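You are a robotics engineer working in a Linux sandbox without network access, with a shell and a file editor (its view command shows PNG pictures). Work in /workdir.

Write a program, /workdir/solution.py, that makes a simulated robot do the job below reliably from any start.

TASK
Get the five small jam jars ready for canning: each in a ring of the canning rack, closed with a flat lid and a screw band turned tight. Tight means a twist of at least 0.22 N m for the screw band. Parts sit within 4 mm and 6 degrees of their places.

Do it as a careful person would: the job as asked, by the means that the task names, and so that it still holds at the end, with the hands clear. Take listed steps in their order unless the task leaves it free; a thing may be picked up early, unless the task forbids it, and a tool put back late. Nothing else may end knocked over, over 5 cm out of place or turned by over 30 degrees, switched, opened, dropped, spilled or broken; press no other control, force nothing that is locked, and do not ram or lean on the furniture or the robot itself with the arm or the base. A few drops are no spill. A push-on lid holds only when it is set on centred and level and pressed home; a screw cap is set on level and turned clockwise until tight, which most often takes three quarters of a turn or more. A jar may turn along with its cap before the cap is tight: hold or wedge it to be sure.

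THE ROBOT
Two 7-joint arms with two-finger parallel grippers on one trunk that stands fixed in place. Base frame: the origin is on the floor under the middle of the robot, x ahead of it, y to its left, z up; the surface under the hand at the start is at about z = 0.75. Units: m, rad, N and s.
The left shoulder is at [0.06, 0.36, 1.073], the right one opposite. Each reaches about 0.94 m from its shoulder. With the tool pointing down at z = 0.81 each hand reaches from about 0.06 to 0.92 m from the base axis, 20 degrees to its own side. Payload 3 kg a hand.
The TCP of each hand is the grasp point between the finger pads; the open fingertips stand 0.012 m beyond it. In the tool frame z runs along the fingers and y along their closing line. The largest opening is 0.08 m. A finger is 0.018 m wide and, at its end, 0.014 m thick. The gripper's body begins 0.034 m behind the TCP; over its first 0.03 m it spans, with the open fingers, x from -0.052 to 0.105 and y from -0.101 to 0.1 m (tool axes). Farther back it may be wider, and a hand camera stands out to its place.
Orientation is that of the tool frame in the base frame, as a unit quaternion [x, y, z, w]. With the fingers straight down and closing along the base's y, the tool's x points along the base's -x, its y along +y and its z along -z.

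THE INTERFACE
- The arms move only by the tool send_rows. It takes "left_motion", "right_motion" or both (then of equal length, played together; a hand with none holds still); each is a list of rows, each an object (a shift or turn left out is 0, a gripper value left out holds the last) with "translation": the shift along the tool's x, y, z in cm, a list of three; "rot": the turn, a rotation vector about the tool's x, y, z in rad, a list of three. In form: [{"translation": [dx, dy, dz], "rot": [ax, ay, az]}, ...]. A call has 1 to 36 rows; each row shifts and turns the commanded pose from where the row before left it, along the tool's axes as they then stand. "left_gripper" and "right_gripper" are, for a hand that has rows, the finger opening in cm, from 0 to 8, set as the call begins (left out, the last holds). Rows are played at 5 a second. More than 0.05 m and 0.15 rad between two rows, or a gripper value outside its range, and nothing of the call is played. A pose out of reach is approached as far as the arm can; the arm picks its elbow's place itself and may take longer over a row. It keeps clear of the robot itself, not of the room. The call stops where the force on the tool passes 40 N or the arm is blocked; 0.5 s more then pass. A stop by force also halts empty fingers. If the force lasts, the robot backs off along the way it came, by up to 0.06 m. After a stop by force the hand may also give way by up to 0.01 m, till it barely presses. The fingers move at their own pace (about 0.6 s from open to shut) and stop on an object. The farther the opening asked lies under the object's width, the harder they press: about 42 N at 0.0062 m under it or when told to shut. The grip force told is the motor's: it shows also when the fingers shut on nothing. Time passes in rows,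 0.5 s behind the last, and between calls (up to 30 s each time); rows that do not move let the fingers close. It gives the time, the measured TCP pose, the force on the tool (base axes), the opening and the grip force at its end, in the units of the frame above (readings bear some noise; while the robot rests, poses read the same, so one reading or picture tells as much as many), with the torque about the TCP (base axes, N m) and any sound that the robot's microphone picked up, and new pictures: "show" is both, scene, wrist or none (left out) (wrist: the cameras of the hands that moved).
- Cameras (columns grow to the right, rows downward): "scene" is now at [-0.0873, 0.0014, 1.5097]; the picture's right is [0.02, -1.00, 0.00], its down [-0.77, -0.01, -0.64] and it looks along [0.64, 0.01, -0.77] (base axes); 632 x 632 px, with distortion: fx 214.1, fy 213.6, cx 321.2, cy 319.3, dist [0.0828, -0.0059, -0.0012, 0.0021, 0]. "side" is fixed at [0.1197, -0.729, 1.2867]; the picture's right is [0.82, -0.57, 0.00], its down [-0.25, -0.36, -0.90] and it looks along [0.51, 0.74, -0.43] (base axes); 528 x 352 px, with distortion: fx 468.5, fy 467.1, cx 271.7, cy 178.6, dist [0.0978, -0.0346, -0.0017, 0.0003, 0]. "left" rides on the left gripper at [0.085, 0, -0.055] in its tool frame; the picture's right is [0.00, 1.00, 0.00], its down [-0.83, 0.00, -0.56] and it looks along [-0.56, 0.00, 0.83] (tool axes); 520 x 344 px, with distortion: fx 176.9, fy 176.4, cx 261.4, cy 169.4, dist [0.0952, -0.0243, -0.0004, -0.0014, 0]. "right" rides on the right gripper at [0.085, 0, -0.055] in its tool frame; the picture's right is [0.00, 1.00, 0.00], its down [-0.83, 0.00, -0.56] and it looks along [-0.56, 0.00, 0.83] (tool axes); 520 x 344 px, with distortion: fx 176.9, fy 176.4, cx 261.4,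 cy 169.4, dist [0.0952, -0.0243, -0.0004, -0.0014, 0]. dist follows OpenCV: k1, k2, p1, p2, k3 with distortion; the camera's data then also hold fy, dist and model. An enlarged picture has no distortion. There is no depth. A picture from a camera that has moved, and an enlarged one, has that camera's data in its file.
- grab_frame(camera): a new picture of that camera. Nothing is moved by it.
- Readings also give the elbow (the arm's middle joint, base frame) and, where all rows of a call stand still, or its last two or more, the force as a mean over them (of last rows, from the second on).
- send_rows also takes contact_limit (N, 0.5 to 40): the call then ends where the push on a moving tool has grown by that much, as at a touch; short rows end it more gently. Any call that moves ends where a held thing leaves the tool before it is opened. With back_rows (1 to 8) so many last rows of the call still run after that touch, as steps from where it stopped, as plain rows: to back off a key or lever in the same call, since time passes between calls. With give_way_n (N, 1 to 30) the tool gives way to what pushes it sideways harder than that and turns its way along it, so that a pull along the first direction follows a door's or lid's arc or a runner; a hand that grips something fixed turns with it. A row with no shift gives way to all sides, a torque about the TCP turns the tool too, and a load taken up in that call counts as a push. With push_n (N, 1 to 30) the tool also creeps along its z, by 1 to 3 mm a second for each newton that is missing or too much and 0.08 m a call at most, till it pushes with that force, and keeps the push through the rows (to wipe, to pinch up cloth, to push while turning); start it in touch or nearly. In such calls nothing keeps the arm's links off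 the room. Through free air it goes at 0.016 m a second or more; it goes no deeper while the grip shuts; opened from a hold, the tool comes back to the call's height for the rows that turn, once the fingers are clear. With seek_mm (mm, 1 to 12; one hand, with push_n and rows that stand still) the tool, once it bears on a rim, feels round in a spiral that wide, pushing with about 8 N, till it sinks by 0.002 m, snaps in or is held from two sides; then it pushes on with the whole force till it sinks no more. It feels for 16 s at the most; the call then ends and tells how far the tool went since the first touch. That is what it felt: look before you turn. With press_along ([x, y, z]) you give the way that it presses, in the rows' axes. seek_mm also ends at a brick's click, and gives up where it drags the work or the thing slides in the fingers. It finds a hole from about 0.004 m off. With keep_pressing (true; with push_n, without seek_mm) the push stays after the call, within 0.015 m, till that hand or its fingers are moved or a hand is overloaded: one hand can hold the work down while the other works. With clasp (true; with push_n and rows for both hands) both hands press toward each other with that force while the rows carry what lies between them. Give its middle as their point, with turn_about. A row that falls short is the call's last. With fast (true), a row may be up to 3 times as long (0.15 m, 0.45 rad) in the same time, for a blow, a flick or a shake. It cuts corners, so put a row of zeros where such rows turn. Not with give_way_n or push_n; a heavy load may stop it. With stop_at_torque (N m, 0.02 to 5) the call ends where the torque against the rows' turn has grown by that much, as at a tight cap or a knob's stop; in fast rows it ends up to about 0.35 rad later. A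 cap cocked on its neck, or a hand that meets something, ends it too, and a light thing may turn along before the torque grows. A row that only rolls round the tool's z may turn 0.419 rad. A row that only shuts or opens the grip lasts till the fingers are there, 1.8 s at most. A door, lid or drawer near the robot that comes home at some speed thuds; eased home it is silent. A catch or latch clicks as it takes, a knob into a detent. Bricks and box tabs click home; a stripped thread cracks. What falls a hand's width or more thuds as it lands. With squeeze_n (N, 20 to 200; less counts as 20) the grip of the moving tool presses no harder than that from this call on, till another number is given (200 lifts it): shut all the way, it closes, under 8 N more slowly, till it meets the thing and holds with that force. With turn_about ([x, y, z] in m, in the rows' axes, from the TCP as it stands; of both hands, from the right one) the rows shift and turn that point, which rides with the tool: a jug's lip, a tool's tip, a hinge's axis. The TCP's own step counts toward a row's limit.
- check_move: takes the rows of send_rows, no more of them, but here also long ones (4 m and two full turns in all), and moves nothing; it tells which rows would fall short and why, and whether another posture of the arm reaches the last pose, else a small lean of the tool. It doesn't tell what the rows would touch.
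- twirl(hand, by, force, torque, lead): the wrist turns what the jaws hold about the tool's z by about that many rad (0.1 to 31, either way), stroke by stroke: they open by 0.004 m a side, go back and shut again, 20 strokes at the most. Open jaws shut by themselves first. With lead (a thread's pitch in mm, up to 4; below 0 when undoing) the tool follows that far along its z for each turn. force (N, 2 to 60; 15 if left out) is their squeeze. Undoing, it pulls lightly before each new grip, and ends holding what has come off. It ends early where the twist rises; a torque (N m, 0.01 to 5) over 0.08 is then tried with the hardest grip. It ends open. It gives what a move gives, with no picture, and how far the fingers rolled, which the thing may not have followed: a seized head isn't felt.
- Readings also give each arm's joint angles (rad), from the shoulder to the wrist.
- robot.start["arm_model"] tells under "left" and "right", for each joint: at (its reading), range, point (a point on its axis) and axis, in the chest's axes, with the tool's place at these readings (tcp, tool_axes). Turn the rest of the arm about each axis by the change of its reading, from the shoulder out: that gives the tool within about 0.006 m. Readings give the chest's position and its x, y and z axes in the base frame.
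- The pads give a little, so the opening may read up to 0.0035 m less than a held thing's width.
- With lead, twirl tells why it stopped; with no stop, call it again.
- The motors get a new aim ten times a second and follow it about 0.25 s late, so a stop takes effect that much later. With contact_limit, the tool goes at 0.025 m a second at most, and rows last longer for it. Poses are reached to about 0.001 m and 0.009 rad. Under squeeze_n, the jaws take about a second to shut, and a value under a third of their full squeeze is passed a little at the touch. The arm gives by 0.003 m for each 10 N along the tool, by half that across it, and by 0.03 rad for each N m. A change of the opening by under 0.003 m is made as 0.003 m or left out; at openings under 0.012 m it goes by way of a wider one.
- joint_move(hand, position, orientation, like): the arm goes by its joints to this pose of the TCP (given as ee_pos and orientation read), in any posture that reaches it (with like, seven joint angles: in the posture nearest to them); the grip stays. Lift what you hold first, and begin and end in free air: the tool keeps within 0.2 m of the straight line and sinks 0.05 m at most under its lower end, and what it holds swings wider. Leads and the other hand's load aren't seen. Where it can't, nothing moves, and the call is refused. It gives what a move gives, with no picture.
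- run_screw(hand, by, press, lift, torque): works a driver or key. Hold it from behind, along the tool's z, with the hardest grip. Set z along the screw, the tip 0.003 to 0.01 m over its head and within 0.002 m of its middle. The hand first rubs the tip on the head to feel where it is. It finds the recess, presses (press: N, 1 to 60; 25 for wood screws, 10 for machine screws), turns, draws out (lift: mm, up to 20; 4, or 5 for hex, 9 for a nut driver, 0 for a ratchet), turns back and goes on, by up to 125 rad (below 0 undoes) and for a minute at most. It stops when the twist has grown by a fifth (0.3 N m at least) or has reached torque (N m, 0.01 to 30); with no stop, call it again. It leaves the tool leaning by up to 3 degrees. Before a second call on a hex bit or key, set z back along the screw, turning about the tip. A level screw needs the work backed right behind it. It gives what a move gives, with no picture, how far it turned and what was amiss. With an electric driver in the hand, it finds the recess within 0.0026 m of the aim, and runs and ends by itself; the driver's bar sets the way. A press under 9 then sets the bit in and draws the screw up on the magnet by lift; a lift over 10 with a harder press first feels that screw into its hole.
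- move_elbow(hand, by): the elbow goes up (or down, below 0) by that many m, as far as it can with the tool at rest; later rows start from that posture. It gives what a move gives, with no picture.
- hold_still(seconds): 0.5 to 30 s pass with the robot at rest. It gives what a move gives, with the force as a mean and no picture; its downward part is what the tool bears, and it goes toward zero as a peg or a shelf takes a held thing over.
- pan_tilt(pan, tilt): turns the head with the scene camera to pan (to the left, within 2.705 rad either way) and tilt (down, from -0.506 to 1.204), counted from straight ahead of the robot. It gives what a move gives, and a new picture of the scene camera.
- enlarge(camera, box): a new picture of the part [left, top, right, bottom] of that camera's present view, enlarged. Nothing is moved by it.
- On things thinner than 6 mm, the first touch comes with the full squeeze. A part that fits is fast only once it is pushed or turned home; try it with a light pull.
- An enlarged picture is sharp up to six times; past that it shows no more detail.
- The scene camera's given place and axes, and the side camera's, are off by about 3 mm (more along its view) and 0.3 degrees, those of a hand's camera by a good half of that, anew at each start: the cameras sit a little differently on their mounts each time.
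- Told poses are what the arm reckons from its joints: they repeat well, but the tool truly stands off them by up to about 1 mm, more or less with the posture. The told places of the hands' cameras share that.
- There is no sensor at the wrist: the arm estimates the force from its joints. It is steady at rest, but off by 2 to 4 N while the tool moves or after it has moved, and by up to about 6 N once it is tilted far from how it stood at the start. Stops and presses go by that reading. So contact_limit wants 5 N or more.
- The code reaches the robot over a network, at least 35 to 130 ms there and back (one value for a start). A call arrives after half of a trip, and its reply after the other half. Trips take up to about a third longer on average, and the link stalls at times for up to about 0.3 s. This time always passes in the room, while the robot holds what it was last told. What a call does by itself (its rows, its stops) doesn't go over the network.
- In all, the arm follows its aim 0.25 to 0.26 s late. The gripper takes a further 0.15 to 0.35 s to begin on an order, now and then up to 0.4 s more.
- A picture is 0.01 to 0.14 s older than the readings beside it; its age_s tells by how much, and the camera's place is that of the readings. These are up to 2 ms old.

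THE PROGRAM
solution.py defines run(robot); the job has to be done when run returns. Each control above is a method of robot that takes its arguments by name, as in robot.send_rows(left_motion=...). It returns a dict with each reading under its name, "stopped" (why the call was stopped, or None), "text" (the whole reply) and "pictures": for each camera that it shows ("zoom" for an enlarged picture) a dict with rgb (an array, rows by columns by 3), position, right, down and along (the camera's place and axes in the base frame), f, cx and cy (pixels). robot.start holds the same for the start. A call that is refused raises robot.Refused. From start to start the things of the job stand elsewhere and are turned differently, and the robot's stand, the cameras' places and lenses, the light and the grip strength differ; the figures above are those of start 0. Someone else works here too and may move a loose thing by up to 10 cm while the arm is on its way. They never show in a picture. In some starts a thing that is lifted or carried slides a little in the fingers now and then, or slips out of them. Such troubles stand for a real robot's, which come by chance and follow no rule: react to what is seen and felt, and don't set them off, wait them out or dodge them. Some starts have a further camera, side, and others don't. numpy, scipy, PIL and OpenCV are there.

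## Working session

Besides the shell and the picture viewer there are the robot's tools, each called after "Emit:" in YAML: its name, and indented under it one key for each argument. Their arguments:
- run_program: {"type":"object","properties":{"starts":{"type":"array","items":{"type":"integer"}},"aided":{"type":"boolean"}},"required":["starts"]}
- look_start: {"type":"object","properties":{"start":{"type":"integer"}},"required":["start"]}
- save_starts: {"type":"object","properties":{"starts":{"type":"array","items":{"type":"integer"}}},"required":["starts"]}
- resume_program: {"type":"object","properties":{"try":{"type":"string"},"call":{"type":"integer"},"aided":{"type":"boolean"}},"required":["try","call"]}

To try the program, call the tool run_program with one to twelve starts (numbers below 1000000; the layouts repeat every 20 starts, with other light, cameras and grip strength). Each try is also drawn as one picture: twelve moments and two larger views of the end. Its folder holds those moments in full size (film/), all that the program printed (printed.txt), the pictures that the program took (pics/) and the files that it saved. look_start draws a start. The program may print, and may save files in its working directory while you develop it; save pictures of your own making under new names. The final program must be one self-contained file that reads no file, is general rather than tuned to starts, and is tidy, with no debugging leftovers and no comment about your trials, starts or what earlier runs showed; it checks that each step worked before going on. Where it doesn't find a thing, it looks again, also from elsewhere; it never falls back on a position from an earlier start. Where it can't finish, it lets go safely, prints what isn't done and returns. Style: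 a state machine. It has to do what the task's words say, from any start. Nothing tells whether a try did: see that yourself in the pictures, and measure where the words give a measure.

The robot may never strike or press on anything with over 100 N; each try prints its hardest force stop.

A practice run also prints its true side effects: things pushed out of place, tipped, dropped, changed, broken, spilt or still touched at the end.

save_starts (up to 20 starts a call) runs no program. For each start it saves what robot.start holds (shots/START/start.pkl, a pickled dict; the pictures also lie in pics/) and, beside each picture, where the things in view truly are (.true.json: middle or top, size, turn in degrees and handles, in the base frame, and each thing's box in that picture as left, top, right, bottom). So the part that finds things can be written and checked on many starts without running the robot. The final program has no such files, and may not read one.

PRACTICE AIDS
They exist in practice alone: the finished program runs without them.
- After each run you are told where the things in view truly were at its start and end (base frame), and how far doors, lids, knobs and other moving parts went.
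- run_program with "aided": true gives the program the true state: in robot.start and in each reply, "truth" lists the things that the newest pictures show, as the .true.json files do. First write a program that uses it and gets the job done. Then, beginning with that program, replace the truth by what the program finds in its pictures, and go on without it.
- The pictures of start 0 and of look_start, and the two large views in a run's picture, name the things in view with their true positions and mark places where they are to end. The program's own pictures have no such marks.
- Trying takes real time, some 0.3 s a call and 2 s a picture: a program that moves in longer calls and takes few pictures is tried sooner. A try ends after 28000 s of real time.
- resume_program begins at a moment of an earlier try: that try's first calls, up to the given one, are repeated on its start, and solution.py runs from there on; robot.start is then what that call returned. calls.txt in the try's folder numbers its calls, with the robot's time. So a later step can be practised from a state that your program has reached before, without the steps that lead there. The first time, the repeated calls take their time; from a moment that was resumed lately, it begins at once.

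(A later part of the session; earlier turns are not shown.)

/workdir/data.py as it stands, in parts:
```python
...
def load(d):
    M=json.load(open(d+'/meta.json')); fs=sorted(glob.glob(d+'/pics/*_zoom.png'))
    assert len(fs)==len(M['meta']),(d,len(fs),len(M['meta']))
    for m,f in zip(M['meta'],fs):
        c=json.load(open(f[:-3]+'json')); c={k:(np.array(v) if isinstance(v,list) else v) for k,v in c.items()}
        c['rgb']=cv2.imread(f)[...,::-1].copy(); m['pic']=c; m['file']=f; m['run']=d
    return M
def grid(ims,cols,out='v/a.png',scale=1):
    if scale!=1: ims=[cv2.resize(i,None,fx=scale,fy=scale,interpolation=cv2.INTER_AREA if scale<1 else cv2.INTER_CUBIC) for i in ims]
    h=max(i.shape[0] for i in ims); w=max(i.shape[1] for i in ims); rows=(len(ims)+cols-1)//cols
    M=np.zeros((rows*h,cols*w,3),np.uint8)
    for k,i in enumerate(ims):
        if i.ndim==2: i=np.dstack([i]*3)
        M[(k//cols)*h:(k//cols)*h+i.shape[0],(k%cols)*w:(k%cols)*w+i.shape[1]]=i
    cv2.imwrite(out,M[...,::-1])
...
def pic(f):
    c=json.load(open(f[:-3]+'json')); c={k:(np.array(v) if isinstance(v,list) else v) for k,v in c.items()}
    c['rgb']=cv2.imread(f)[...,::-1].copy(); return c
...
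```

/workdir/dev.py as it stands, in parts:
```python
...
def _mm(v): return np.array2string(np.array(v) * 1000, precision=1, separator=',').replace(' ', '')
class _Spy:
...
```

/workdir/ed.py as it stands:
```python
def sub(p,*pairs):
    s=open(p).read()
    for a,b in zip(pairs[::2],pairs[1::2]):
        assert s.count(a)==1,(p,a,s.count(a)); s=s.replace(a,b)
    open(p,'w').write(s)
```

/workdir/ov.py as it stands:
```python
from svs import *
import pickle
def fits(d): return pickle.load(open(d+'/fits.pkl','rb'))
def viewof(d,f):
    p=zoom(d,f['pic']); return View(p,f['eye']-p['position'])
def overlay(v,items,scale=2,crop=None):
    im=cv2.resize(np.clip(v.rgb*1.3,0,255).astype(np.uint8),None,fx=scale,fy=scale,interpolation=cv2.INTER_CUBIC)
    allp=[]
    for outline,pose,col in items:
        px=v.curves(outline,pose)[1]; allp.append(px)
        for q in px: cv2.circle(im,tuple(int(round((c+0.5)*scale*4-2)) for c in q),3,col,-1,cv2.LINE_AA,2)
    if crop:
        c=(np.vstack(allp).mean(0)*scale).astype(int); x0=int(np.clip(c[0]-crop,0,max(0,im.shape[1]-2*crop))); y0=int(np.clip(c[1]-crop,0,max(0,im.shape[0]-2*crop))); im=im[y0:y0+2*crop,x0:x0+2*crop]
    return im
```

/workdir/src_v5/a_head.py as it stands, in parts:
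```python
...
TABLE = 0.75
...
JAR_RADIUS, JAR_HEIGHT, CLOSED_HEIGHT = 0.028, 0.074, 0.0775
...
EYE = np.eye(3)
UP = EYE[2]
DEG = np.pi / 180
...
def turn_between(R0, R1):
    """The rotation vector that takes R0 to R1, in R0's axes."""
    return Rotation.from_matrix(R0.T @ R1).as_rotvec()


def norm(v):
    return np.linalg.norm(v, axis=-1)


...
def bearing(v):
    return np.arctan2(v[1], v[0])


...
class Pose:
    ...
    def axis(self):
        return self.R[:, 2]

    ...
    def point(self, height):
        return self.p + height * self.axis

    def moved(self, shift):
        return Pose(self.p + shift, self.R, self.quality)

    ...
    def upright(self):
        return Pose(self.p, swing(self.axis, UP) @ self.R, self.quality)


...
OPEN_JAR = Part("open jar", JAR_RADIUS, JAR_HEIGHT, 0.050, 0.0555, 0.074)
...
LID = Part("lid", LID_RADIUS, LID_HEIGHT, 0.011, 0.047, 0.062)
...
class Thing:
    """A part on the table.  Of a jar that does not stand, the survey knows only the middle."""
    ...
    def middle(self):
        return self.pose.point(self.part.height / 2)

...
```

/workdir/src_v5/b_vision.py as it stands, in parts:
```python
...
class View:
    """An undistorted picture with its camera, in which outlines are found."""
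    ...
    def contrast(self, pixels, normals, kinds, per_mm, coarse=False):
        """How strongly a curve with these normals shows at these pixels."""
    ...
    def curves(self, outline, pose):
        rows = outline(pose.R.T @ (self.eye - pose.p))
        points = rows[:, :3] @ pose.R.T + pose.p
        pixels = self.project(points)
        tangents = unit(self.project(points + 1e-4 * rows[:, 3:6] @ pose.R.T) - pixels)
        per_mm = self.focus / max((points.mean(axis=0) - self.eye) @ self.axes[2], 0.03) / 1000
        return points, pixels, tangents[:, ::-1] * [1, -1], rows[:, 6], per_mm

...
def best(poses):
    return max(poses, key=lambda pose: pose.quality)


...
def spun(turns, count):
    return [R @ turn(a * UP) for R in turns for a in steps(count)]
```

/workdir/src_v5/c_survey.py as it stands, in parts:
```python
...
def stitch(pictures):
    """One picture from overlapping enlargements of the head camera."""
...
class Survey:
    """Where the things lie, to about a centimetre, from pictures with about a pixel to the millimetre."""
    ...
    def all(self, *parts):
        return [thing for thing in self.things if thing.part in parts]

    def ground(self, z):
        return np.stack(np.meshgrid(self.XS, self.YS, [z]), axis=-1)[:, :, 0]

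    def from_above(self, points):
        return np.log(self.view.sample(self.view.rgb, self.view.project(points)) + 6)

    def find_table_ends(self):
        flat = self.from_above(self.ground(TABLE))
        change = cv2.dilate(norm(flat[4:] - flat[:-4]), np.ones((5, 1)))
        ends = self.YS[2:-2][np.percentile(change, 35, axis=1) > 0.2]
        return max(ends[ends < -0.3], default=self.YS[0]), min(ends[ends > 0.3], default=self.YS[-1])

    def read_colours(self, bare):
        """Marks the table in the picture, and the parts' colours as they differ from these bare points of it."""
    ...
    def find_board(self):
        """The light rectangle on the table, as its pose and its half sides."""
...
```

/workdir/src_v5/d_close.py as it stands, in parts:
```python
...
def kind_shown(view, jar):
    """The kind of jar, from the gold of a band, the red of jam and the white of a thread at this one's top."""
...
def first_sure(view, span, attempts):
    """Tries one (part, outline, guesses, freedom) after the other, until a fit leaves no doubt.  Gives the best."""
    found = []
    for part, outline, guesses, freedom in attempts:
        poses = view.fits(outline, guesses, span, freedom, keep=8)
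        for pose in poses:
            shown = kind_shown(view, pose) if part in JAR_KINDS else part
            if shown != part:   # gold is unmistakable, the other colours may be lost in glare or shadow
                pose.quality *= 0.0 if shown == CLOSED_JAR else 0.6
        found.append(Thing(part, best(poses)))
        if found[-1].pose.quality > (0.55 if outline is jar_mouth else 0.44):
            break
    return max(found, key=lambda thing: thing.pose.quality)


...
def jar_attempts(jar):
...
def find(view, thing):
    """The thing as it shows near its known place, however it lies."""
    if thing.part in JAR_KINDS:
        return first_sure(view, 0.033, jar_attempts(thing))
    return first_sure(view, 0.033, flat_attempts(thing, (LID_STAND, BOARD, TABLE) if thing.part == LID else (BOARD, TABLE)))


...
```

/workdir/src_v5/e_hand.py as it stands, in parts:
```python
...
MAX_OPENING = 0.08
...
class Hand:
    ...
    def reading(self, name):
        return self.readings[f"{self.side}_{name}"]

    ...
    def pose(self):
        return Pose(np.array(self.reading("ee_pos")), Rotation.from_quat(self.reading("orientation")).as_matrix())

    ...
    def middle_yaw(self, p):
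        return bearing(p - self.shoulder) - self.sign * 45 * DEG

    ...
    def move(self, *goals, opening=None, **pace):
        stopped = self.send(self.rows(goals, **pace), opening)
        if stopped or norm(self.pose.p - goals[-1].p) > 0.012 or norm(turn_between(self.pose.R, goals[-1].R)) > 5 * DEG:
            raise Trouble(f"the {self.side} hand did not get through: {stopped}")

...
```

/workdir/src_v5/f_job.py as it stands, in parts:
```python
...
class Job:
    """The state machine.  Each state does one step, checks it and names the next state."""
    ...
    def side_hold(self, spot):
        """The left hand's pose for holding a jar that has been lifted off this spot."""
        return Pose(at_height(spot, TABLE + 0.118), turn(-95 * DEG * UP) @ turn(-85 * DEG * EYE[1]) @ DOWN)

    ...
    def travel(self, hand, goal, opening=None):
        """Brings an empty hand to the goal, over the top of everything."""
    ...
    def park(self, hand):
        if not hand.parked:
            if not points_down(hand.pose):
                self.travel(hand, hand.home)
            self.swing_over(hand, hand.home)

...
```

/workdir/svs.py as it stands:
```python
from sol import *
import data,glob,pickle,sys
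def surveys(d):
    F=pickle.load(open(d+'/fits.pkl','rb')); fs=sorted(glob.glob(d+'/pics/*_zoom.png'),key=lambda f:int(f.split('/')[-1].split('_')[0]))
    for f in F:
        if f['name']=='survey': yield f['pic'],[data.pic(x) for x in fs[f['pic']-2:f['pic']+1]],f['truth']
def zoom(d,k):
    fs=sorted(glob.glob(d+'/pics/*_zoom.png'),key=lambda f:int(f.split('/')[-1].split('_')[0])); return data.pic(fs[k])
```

View /workdir/v/a.png

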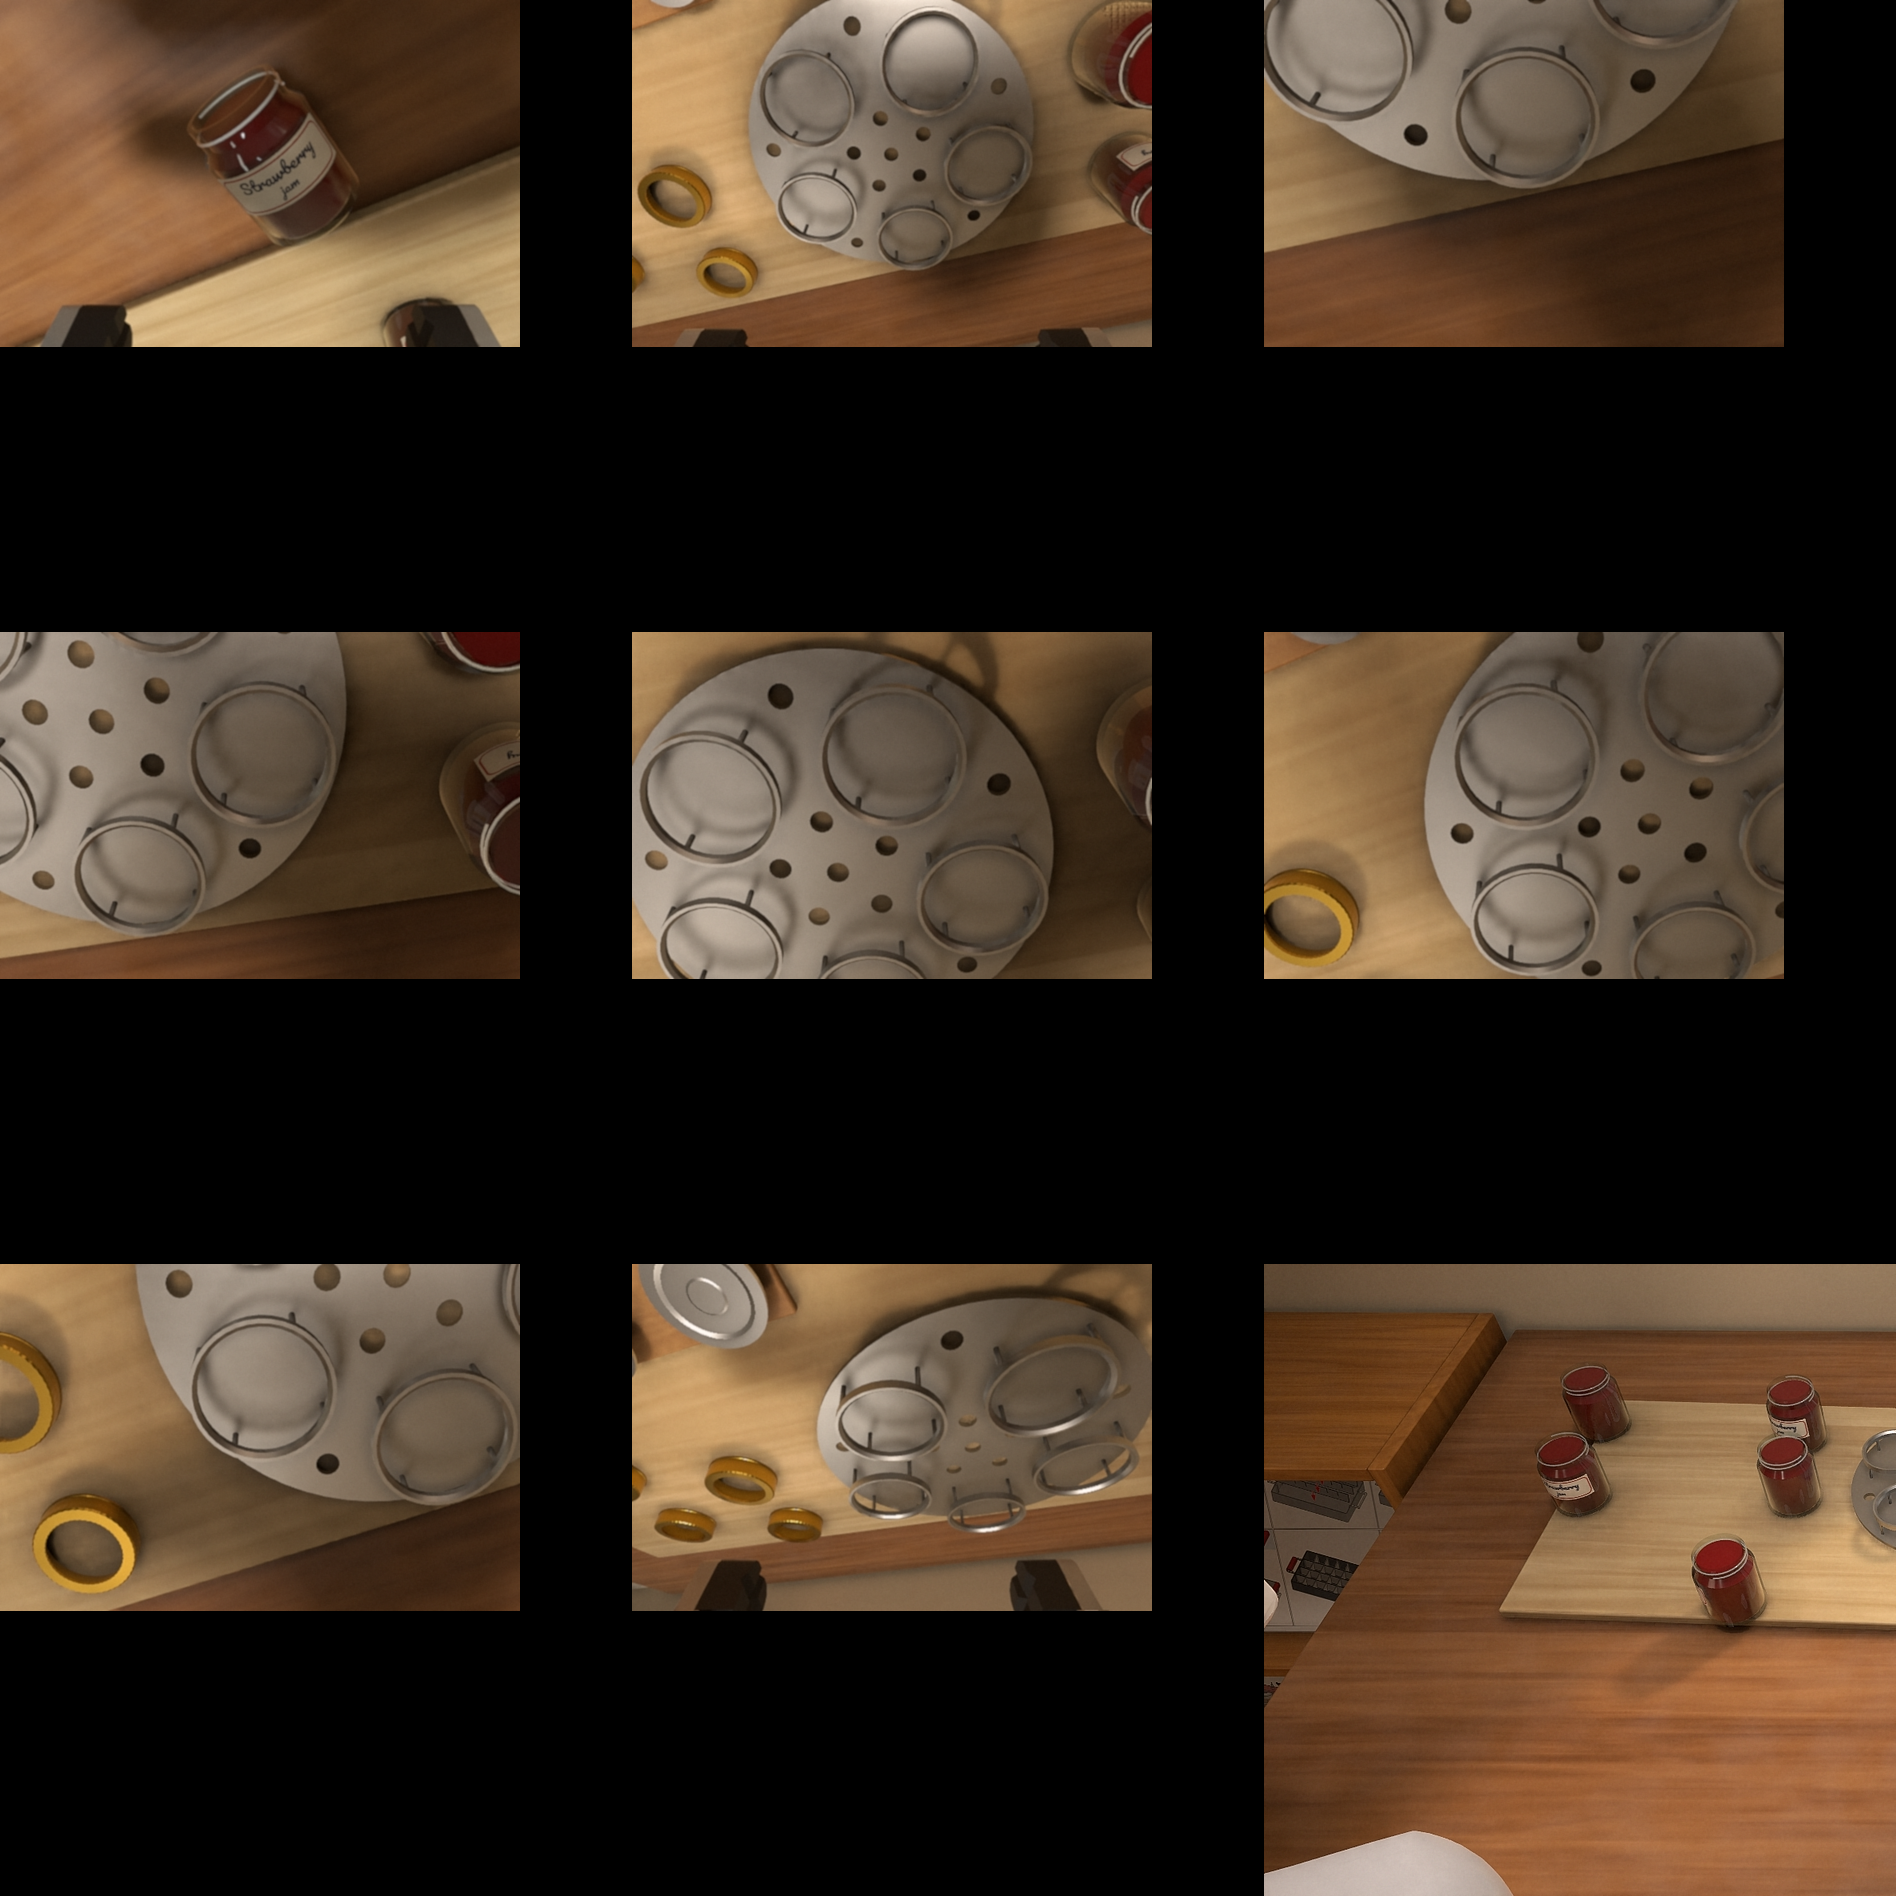

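View /workdir/v/b.png

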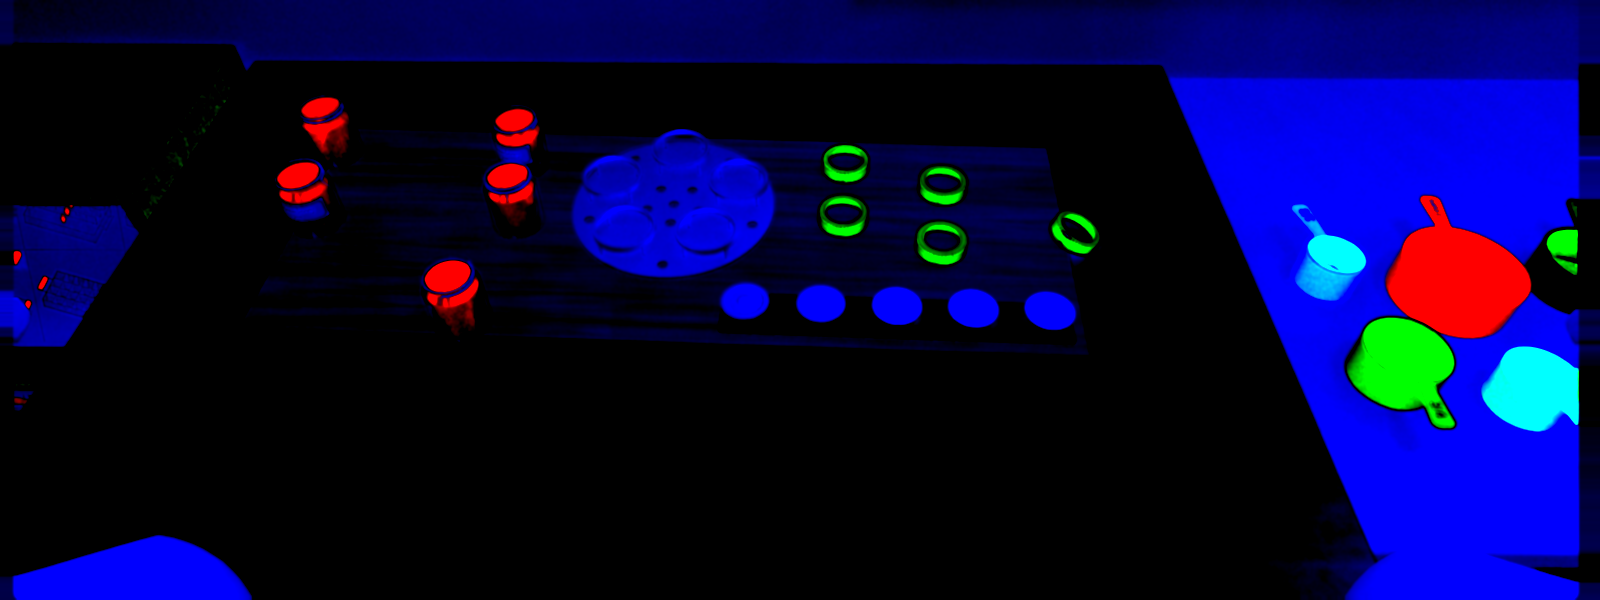

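```bash
cd /workdir && ls runs | awk -F_ '{print $1}' | uniq -c | tr '\n' ' '; du -sh runs; cat > tb1.py <<'E'
from svs import *
import os,json
out={}
for d in sorted(glob.glob('runs/0*_start*')):
    fs=sorted(glob.glob(d+'/pics/*_zoom.png'),key=lambda f:int(f.split('/')[-1].split('_')[0]))
    if len(fs)<3: continue
    P=[data.pic(f) for f in fs[:3]]
    if not all(abs(p['position'][2]-1.51)<0.05 and p['rgb'].shape[0]>600 for p in P): continue
    if abs(P[0]['cx']-P[1]['cx']-(P[1]['cx']-P[2]['cx']))>30: continue
    st=int(d.split('start')[1])
    if st in out: continue
    s=stitch(P); s['rgb']=np.clip(s['rgb'],0,255).astype(np.uint8); out[st]=s
pickle.dump(out,open('first_surveys.pkl','wb')); print(len(out),sorted(out))
E
python3 tb1.py
```

```text
      1 002       1 003       1 004       1 005       1 006       1 007      10 008      10 009       1 010       1 011       3 012       3 013       8 014       1 015       2 016       4 017      12 018      12 019      12 020       1 021       1 022      10 023      10 024 5.2G	runs
81 [40, 41, 42, 44, 46, 49, 50, 51, 52, 56, 60, 61, 62, 64, 65, 68, 70, 71, 72, 76, 79, 81, 82, 88, 91, 100, 102, 104, 106, 108, 109, 111, 112, 113, 115, 116, 119, 120, 122, 124, 126, 128, 129, 131, 132, 133, 135, 136, 139, 141, 142, 143, 144, 145, 146, 147, 150, 151, 154, 157, 158, 160, 162, 167, 168, 169, 172, 173, 175, 176, 179, 181, 183, 184, 185, 186, 190, 191, 194, 197, 198]
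```

```bash
cd /workdir && python3 - <<'E'
from ov import *
import time
d='runs/024_start186'
v=View(zoom(d,3))
th=Thing(OPEN_JAR,Pose(np.array([0.44,0.146,0.748]),EYE),False)
t=time.process_time()
ims=[]
for part,outline,guesses,freedom in jar_attempts(th):
    ps=v.fits(outline,guesses,0.033,freedom,keep=8); b=best(ps)
    k=kind_shown(v,b)
    print(part.name,outline.__name__,round(b.quality,2),b.point(0.037).round(3),b.axis.round(2),k and k.name, round(float(np.median(v.contrast(*v.curves(jar_mouth, b)[1:], coarse=True))),3), round(time.process_time()-t,1))
    if outline is jar_side and len(ims)<2: ims.append(overlay(v,[(outline,b,(0,255,0))],2))
data.grid(ims,2)
E
```

```text
open jar jar_mouth 0.15 [0.43  0.156 0.785] [-0.11 -0.04  0.99] None 0.007 0.2
jar with a lid lidded_top 0.18 [0.425 0.154 0.786] [-0.02  0.09  1.  ] None 0.0 0.3
closed jar closed_top 0.16 [0.429 0.158 0.785] [-0.03 -0.    1.  ] None 0.0 0.4
open jar jar_mouth 0.22 [0.441 0.15  0.797] [0.23 0.21 0.95] None 0.007 0.6
closed jar closed_top 0.17 [0.418 0.157 0.79 ] [0.26 0.05 0.96] None 0.0 0.8
open jar jar_side 0.28 [0.459 0.147 0.775] [1.   0.01 0.05] None 0.054 1.7
closed jar closed_side 0.28 [0.457 0.146 0.776] [0.99 0.09 0.05] None 0.027 2.3
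open jar jar_side 0.41 [0.45  0.146 0.777] [-1.   -0.08 -0.01] open jar 0.212 3.1
closed jar closed_side 0.34 [0.449 0.145 0.776] [-0.99 -0.09 -0.05] None 0.0 3.6
open jar jar_mouth 0.15 [0.422 0.157 0.797] [-0.01 -0.04  1.  ] None 0.001 3.7
jar with a lid lidded_top 0.16 [0.413 0.166 0.8  ] [ 0.02 -0.17  0.98] None 0.0 3.8
closed jar closed_top 0.16 [0.425 0.159 0.806] [0.02 0.   1.  ] None 0.0 3.9
open jar jar_mouth 0.19 [0.416 0.152 0.802] [0.14 0.29 0.95] None 0.005 4.1
closed jar closed_top 0.19 [0.426 0.174 0.807] [-0.   -0.28  0.96] None 0.0 4.3
open jar jar_side 0.22 [0.449 0.15  0.788] [0.98 0.18 0.04] None 0.049 5.2
closed jar closed_side 0.21 [0.451 0.146 0.788] [ 1.    0.08 -0.  ] None 0.0 5.6
open jar jar_side 0.21 [0.448 0.145 0.789] [-1.   -0.02  0.01] open jar 0.116 6.4
closed jar closed_side 0.2 [0.443 0.145 0.789] [-1.   -0.09  0.01] None 0.0 6.8
open jar jar_mouth 0.18 [0.42  0.162 0.823] [ 0.02 -0.09  1.  ] None 0.003 6.9
jar with a lid lidded_top 0.16 [0.423 0.174 0.823] [-0.2  -0.03  0.98] None 0.0 7.1
closed jar closed_top 0.14 [0.409 0.177 0.83 ] [0.08 0.01 1.  ] None 0.0 7.1
open jar jar_mouth 0.18 [0.421 0.157 0.83 ] [-0.19  0.35  0.92] None 0.001 7.4
closed jar closed_top 0.15 [0.409 0.178 0.831] [ 0.01 -0.33  0.94] None 0.0 7.6
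open jar jar_side 0.22 [0.439 0.148 0.815] [0.   1.   0.04] None 0.0 8.5
closed jar closed_side 0.17 [0.415 0.151 0.812] [1.   0.02 0.05] None 0.0 9.0
open jar jar_side 0.2 [0.44  0.176 0.815] [ 0.02 -1.   -0.05] None 0.023 9.9
closed jar closed_side 0.18 [0.452 0.149 0.814] [-0.99 -0.1  -0.04] None 0.0 10.4
```

```bash
cd /workdir && python3 - <<'E'
from ov import *
d='runs/024_start186'
s=Survey(View(stitch([zoom(d,k) for k in range(3)])))
th=[t for t in s.things if not t.stands][0]
v=View(zoom(d,3))
print(th.pose.p,th.middle)
r=find(v,th); print(r.part.name,r.pose.quality,r.middle,r.pose.axis)
rng=np.random.default_rng(0)
for i in range(8):
    t2=Thing(OPEN_JAR,th.pose.moved(np.r_[rng.normal(0,0.003,2),0] if i else 0),False)
    part,outline,guesses,freedom=list(jar_attempts(t2))[7]
    ps=v.fits(outline,guesses,0.033,freedom,keep=8)
    print([(round(p.quality,2),(kind_shown(v,p) or LID).name[:1]) for p in ps])
b=best(ps)
data.grid([overlay(v,[(outline,b,(0,255,0))],3)],1)
E
```

```text
[0.44024366 0.14609377 0.748     ] [0.44024366 0.14609377 0.785     ]
open jar 0.2940756596431842 [0.45276858 0.14406778 0.77652286] [-0.99846677 -0.05527669  0.00293099]
[(np.float64(0.29), 'o'), (np.float64(0.24), 'o'), (np.float64(0.15), 'l'), (np.float64(0.17), 'l'), (np.float64(0.14), 'l'), (np.float64(0.18), 'o'), (np.float64(0.18), 'l'), (np.float64(0.16), 'l')]
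[(np.float64(0.56), 'o'), (np.float64(0.22), 'o'), (np.float64(0.21), 'l'), (np.float64(0.19), 'l'), (np.float64(0.14), 'l'), (np.float64(0.16), 'l'), (np.float64(0.21), 'l'), (np.float64(0.14), 'l')]
[(np.float64(0.48), 'o'), (np.float64(0.54), 'o'), (np.float64(0.22), 'l'), (np.float64(0.22), 'l'), (np.float64(0.16), 'l'), (np.float64(0.17), 'l'), (np.float64(0.17), 'l'), (np.float64(0.13), 'l')]
[(np.float64(0.23), 'o'), (np.float64(0.25), 'o'), (np.float64(0.19), 'l'), (np.float64(0.35), 'o'), (np.float64(0.16), 'l'), (np.float64(0.14), 'l'), (np.float64(0.2), 'l'), (np.float64(0.23), 'l')]
[(np.float64(0.53), 'o'), (np.float64(0.29), 'o'), (np.float64(0.19), 'l'), (np.float64(0.4), 'o'), (np.float64(0.23), 'o'), (np.float64(0.14), 'l'), (np.float64(0.21), 'l'), (np.float64(0.18), 'l')]
[(np.float64(0.35), 'o'), (np.float64(0.21), 'o'), (np.float64(0.22), 'o'), (np.float64(0.19), 'l'), (np.float64(0.26), 'o'), (np.float64(0.15), 'l'), (np.float64(0.16), 'l'), (np.float64(0.15), 'l')]
[(np.float64(0.23), 'o'), (np.float64(0.19), 'l'), (np.float64(0.3), 'o'), (np.float64(0.39), 'o'), (np.float64(0.24), 'o'), (np.float64(0.17), 'l'), (np.float64(0.18), 'l'), (np.float64(0.17), 'l')]
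[(np.float64(0.23), 'o'), (np.float64(0.34), 'o'), (np.float64(0.17), 'l'), (np.float64(0.19), 'l'), (np.float64(0.19), 'l'), (np.float64(0.16), 'l'), (np.float64(0.18), 'l'), (np.float64(0.15), 'l')]
```

View /workdir/v/a.png

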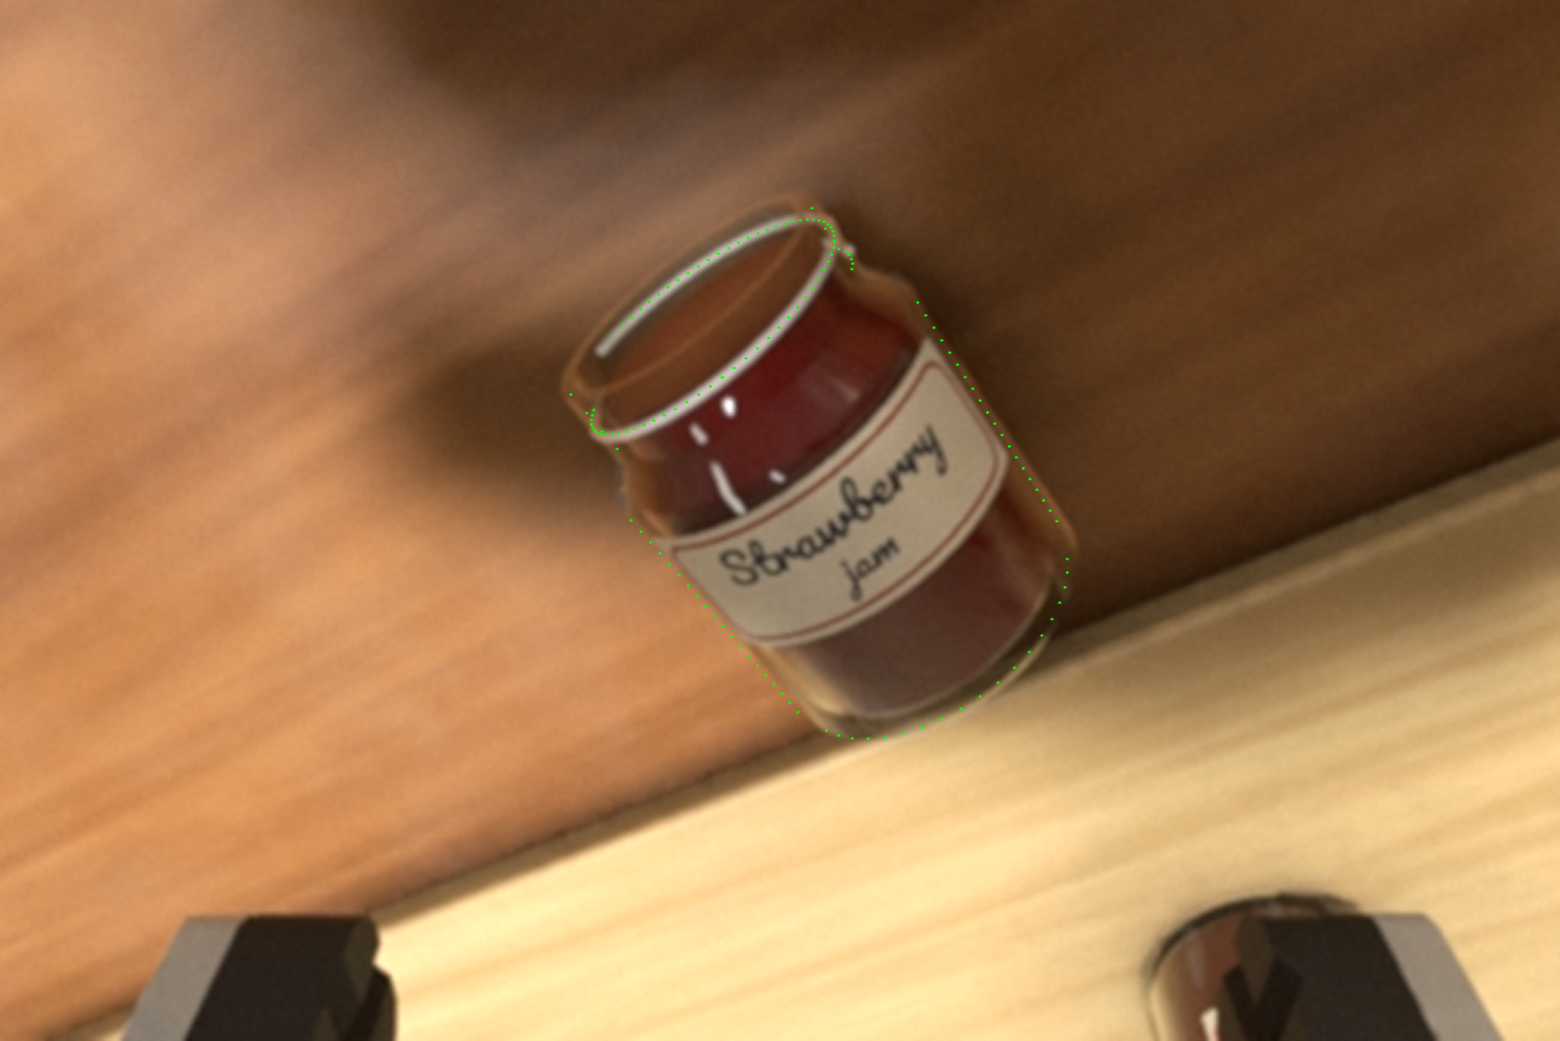

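```bash
cd /workdir && cat > tb2.py <<'E'
from svs import *
S=pickle.load(open('first_surveys.pkl','rb'))
for st in sorted(S,key=lambda s:(s%20,s)):
    s=Survey.__new__(Survey); s.view=View(S[st]); s.table_ends=s.find_table_ends()
    s.read_colours(s.ground(TABLE)[abs(s.YS) < 0.35][:, s.XS < 0.48]); s.board,s.board_half=s.find_board()
    print(st%20,st,np.round(s.table_ends,3),s.board.p[:2].round(3),s.board_half.round(3),round(np.degrees(bearing(s.board.R[:,0]))))
E
time python3 tb2.py > tb2.old; cat tb2.old
```

```text
0 40 [-0.516  0.666] [0.674 0.083] [0.161 0.416] -2
0 60 [-0.534  0.654] [0.676 0.069] [0.162 0.417] -1
0 100 [-0.528  0.66 ] [0.669 0.076] [0.162 0.417] -2
0 120 [-0.513  0.663] [0.663 0.083] [0.158 0.413] -1
0 160 [-0.522  0.666] [0.671 0.08 ] [0.161 0.419] -2
1 41 [-0.525  0.657] [0.663 0.074] [0.159 0.416] 0
1 61 [-0.528  0.663] [0.674 0.074] [0.161 0.419] 0
1 81 [-0.519  0.663] [0.666 0.078] [0.159 0.414] 0
1 141 [-0.525  0.657] [0.669 0.072] [0.159 0.417] 0
1 181 [-0.519  0.66 ] [0.67  0.077] [0.159 0.416] -1
2 42 [-0.516  0.666] [0.666 0.072] [0.159 0.414] 0
2 62 [-0.516  0.672] [0.668 0.078] [0.161 0.417] 0
2 82 [-0.519  0.663] [0.671 0.071] [0.161 0.416] 0
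2 102 [-0.531  0.669] [0.671 0.07 ] [0.162 0.422] 1
2 122 [-0.522  0.648] [0.662 0.065] [0.158 0.41 ] 0
2 142 [-0.525  0.663] [0.665 0.069] [0.161 0.417] 0
2 162 [-0.522  0.669] [0.671 0.074] [0.161 0.419] 0
3 143 [-0.465  0.714] [0.69  0.124] [0.161 0.413] -2
3 183 [-0.462  0.72 ] [0.69 0.13] [0.161 0.419] -2
4 44 [-0.579  0.609] [0.728 0.023] [0.161 0.417] -1
4 64 [-0.573  0.615] [0.719 0.029] [0.161 0.417] -1
4 104 [-0.57   0.615] [0.718 0.031] [0.159 0.419] -1
4 124 [-0.57   0.606] [0.719 0.028] [0.158 0.413] -1
4 144 [-0.576  0.606] [0.722 0.025] [0.161 0.416] -1
4 184 [-0.573  0.609] [0.725 0.028] [0.161 0.416] -1
5 65 [-0.63   0.558] [ 0.656 -0.013] [0.161 0.417] 1
5 145 [-0.627  0.561] [ 0.657 -0.011] [0.162 0.416] 1
5 185 [-0.633  0.561] [ 0.662 -0.009] [0.164 0.423] 1
6 46 [-0.618  0.57 ] [ 0.672 -0.041] [0.161 0.417] -3
6 106 [-0.621  0.57 ] [ 0.669 -0.044] [0.161 0.42 ] -2
6 126 [-0.621  0.561] [ 0.678 -0.049] [0.161 0.419] -2
6 146 [-0.618  0.567] [ 0.672 -0.043] [0.161 0.419] -2
6 186 [-0.624  0.567] [ 0.674 -0.045] [0.162 0.42 ] -2
7 147 [-0.519  0.657] [0.666 0.079] [0.159 0.417] -2
7 167 [-0.516  0.66 ] [0.66  0.081] [0.159 0.416] -2
8 68 [-0.528  0.663] [0.776 0.075] [0.161 0.417] -2
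8 88 [-0.525  0.651] [0.768 0.074] [0.161 0.414] -1
8 108 [-0.522  0.663] [0.771 0.078] [0.159 0.417] -2
8 128 [-0.525  0.663] [0.769 0.077] [0.159 0.417] -1
8 168 [-0.522  0.654] [0.767 0.075] [0.161 0.414] -2
9 49 [-0.417  0.747] [0.66  0.174] [0.159 0.417] 0
9 109 [-0.423  0.747] [0.668 0.171] [0.161 0.417] 0
9 129 [-0.411  0.747] [0.666 0.177] [0.159 0.414] 0
9 169 [-0.426  0.747] [0.663 0.167] [0.159 0.416] 0
10 50 [-0.624  0.561] [ 0.654 -0.029] [0.159 0.417] -1
10 70 [-0.627  0.558] [ 0.655 -0.031] [0.161 0.416] -1
10 150 [-0.618  0.564] [ 0.654 -0.023] [0.159 0.414] -1
10 190 [-0.618  0.573] [ 0.663 -0.019] [0.162 0.419] -1
11 51 [-0.468  0.717] [0.72  0.123] [0.159 0.417] 0
11 71 [-0.48   0.717] [0.722 0.117] [0.164 0.423] 0
11 91 [-0.465  0.711] [0.711 0.125] [0.159 0.413] 0
11 111 [-0.462  0.723] [0.711 0.129] [0.159 0.417] 0
11 131 [-0.465  0.72 ] [0.711 0.125] [0.159 0.416] 0
11 151 [-0.471  0.705] [0.704 0.117] [0.158 0.411] 0
11 191 [-0.465  0.711] [0.711 0.123] [0.159 0.414] 0
12 52 [-0.612  0.564] [ 0.714 -0.013] [0.159 0.413] 0
12 72 [-0.621  0.567] [ 0.728 -0.013] [0.161 0.419] 1
12 112 [-0.624  0.558] [ 0.72  -0.018] [0.159 0.414] 0
12 132 [-0.618  0.564] [ 0.725 -0.013] [0.161 0.416] 1
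12 172 [-0.624  0.561] [ 0.725 -0.018] [0.161 0.414] 0
13 113 [-0.417  0.747] [0.675 0.183] [0.159 0.411] -1
13 133 [-0.423  0.747] [0.68  0.186] [0.161 0.42 ] -1
13 173 [-0.423  0.747] [0.683 0.182] [0.161 0.413] -1
14 154 [-0.468  0.72 ] [0.691 0.12 ] [0.162 0.417] -4
14 194 [-0.474  0.708] [0.691 0.115] [0.159 0.419] -3
15 115 [-0.519  0.66 ] [0.717 0.069] [0.159 0.414] 0
15 135 [-0.519  0.663] [0.711 0.072] [0.159 0.414] 0
15 175 [-0.522  0.66 ] [0.722 0.068] [0.161 0.416] 0
16 56 [-0.573  0.606] [0.679 0.031] [0.161 0.414] -3
16 76 [-0.582  0.609] [0.683 0.029] [0.162 0.419] -3
16 116 [-0.576  0.615] [0.688 0.035] [0.164 0.419] -3
16 136 [-0.567  0.606] [0.673 0.032] [0.158 0.413] -3
16 176 [-0.57   0.606] [0.675 0.031] [0.159 0.414] -3
17 157 [-0.618  0.564] [ 0.712 -0.058] [0.159 0.414] -2
17 197 [-0.63   0.555] [ 0.706 -0.065] [0.162 0.416] -2
18 158 [-0.465  0.714] [0.697 0.132] [0.161 0.414] -2
18 198 [-0.471  0.57 ] [0.707 0.011] [0.162 0.303] -3
19 79 [-0.471  0.705] [0.664 0.114] [0.158 0.411] -1
19 119 [-0.471  0.711] [0.666 0.117] [0.159 0.414] 0
19 139 [-0.465  0.723] [0.673 0.123] [0.161 0.417] -1
19 179 [-0.477  0.708] [0.676 0.11 ] [0.161 0.419] -1
real	0m17.733s
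user	0m17.814s
sys	0m1.964s
```

```bash
cd /workdir && python3 - <<'E'
from ed import sub
sub('src/c_survey.py',
'''        flat = self.from_above(self.ground(TABLE))
        change = cv2.dilate(norm(flat[4:] - flat[:-4]), np.ones((5, 1)))
        ends = self.YS[2:-2][np.percentile(change, 35, axis=1) > 0.2]
''','''        """The edges that run along most of the table and, unlike the board's, through its front part too."""
        flat = self.from_above(self.ground(TABLE))
        change = cv2.dilate(norm(flat[4:] - flat[:-4]), np.ones((5, 1)))
        front = cv2.dilate(change, np.ones((11, 1)))[:, (self.XS > 0.39) & (self.XS < 0.48)]
        ends = self.YS[2:-2][np.minimum(np.percentile(change, 35, axis=1), np.median(front, axis=1)) > 0.2]
''')
sub('src/d_close.py',
'''        poses = view.fits(outline, guesses, span, freedom, keep=8)
        for pose in poses:
''','''        poses = view.fits(outline, guesses, span, freedom, keep=8)
        if outline is jar_side:   # once more, for the places of the thread's ends
            rough = best(poses)
            poses += view.fits(outline, [Pose(rough.p, R) for R in spun([rough.R], 12)], 0.005, freedom, keep=4)
        for pose in poses:
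''')
E
./build.sh && python3 tb2.py > tb2.new; diff tb2.old tb2.new; python3 - <<'E'
from ov import *
d='runs/024_start186'
v=View(zoom(d,3)); rng=np.random.default_rng(0)
for i in range(8):
    t2=Thing(OPEN_JAR,Pose(np.array([0.44024366,0.14609377,0.748])+(np.r_[rng.normal(0,0.004,2),0] if i else 0),EYE),False)
    r=find(v,t2); print(r.part.name,round(r.pose.quality,2),r.middle.round(4),r.pose.axis.round(3))
E
cat > exp_reach.py <<'E'
def run(robot):
    robot=_Spy(robot); job=Job(robot); L,R=job.left,job.right
    for h in job.hands: job.park(h)
    for x,y in [(x,y) for x in (0.41,0.38,0.36,0.45) for y in (0.11,0.0,-0.08,-0.12,-0.15,-0.18)]:
        spot=np.array([x,y,TABLE]); print('== spot',x,y)
        try:
            job.travel(R,R.upright(spot+(CLOSED_HEIGHT+0.035)*UP,125*DEG-R.middle_yaw(spot)),0.066)
            hold=job.side_hold(spot); ready=Pose(hold.point(-0.14),hold.R)
            job.travel(L,ready,MAX_OPENING)
            R.move(R.pose.moved((0.091+0.076-CLOSED_HEIGHT-0.035)*UP))
            L.move(hold); L.move(ready); print('OK',L.reading('joint angles'),L.reading('elbow'))
        except Trouble as t:
            print('FAIL',t,'off',_mm(L.pose.p-ready.p),norm(turn_between(L.pose.R,ready.R))/DEG,L.reading('joint angles'),L.reading('elbow'),job.readings['text'][:300].replace('\n',' | '))
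        try: job.park(L)
        except Trouble as t: print('PARKFAIL',t); job.park(L)
    print('\n'*4000)
E
./build.sh "dev.py exp_reach.py"
```

```text
77c77
< 18 198 [-0.471  0.57 ] [0.707 0.011] [0.162 0.303] -3
---
> 18 198 [-0.471  0.72 ] [0.713 0.129] [0.162 0.422] -3
open jar 0.57 [0.4529 0.1459 0.7763] [-0.997 -0.082 -0.004]
open jar 0.57 [0.4529 0.1459 0.7763] [-0.997 -0.082 -0.004]
open jar 0.58 [0.4529 0.1459 0.7763] [-0.997 -0.082 -0.004]
open jar 0.58 [0.4529 0.1459 0.7763] [-0.997 -0.082 -0.004]
open jar 0.58 [0.4529 0.1459 0.7763] [-0.997 -0.082 -0.004]
open jar 0.57 [0.4526 0.1457 0.7758] [-0.997 -0.082 -0.002]
open jar 0.56 [0.4521 0.1458 0.7763] [-0.997 -0.081 -0.004]
open jar 0.56 [0.4531 0.1456 0.7755] [-0.997 -0.081 -0.001]
```

Emit:
run_program:
  starts: [197]
  aided: true

```text
start 197: the program ran to its end; ended at 344 s after 145 calls; force stops 0; side effects: none; picture: runs/025_start197/film.png
truly, at the start (base frame, m): canning rack middle [0.747, -0.05, 0.774], turned -92.0 degrees; small jam jar middle [0.797, 0.115, 0.799], turned -151.0 degrees; flat lid middle [0.587, -0.136, 0.781], turned -92.0 degrees; small jam jar middle [0.792, 0.223, 0.799], turned -103.0 degrees; flat lid middle [0.584, -0.211, 0.781], turned -92.0 degrees; small jam jar middle [0.785, 0.332, 0.799], turned 116.0 degrees; flat lid middle [0.581, -0.286, 0.781], turned -92.0 degrees; small jam jar middle [0.676, 0.12, 0.799], turned 111.0 degrees; flat lid middle [0.578, -0.361, 0.781], turned -92.0 degrees; small jam jar middle [0.622, 0.3, 0.799], turned 132.0 degrees; flat lid middle [0.576, -0.436, 0.781], turned -92.0 degrees; screw band middle [0.815, -0.243, 0.769], turned -92.0 degrees; screw band middle [0.684, -0.503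, 0.764], turned -83.0 degrees; screw band middle [0.806, -0.382, 0.769], turned 149.0 degrees; screw band middle [0.67, -0.241, 0.769], turned -178.0 degrees; screw band middle [0.653, -0.395, 0.769], turned -124.0 degrees
truly, at the end (base frame, m): canning rack middle [0.747, -0.05, 0.774], turned -92.0 degrees; small jam jar middle [0.797, 0.115, 0.799], turned -151.0 degrees; flat lid middle [0.587, -0.136, 0.781], turned -92.0 degrees; small jam jar middle [0.792, 0.223, 0.799], turned -103.0 degrees; flat lid middle [0.584, -0.211, 0.781], turned -92.0 degrees; small jam jar middle [0.785, 0.332, 0.799], turned 116.0 degrees; flat lid middle [0.581, -0.286, 0.781], turned -92.0 degrees; small jam jar middle [0.676, 0.12, 0.799], turned 111.0 degrees; flat lid middle [0.578, -0.361, 0.781], turned -92.0 degrees; small jam jar middle [0.622, 0.3, 0.799], turned 132.0 degrees; flat lid middle [0.576, -0.436, 0.781], turned -92.0 degrees; screw band middle [0.815, -0.243, 0.769], turned -92.0 degrees; screw band middle [0.684, -0.503, 0.764], turned -83.0 degrees; screw band middle [0.806, -0.382, 0.769], turned 149.0 degrees; screw band middle [0.67, -0.241, 0.769], turned -178.0 degrees; screw band middle [0.653, -0.395, 0.769], turned -124.0 degrees
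```

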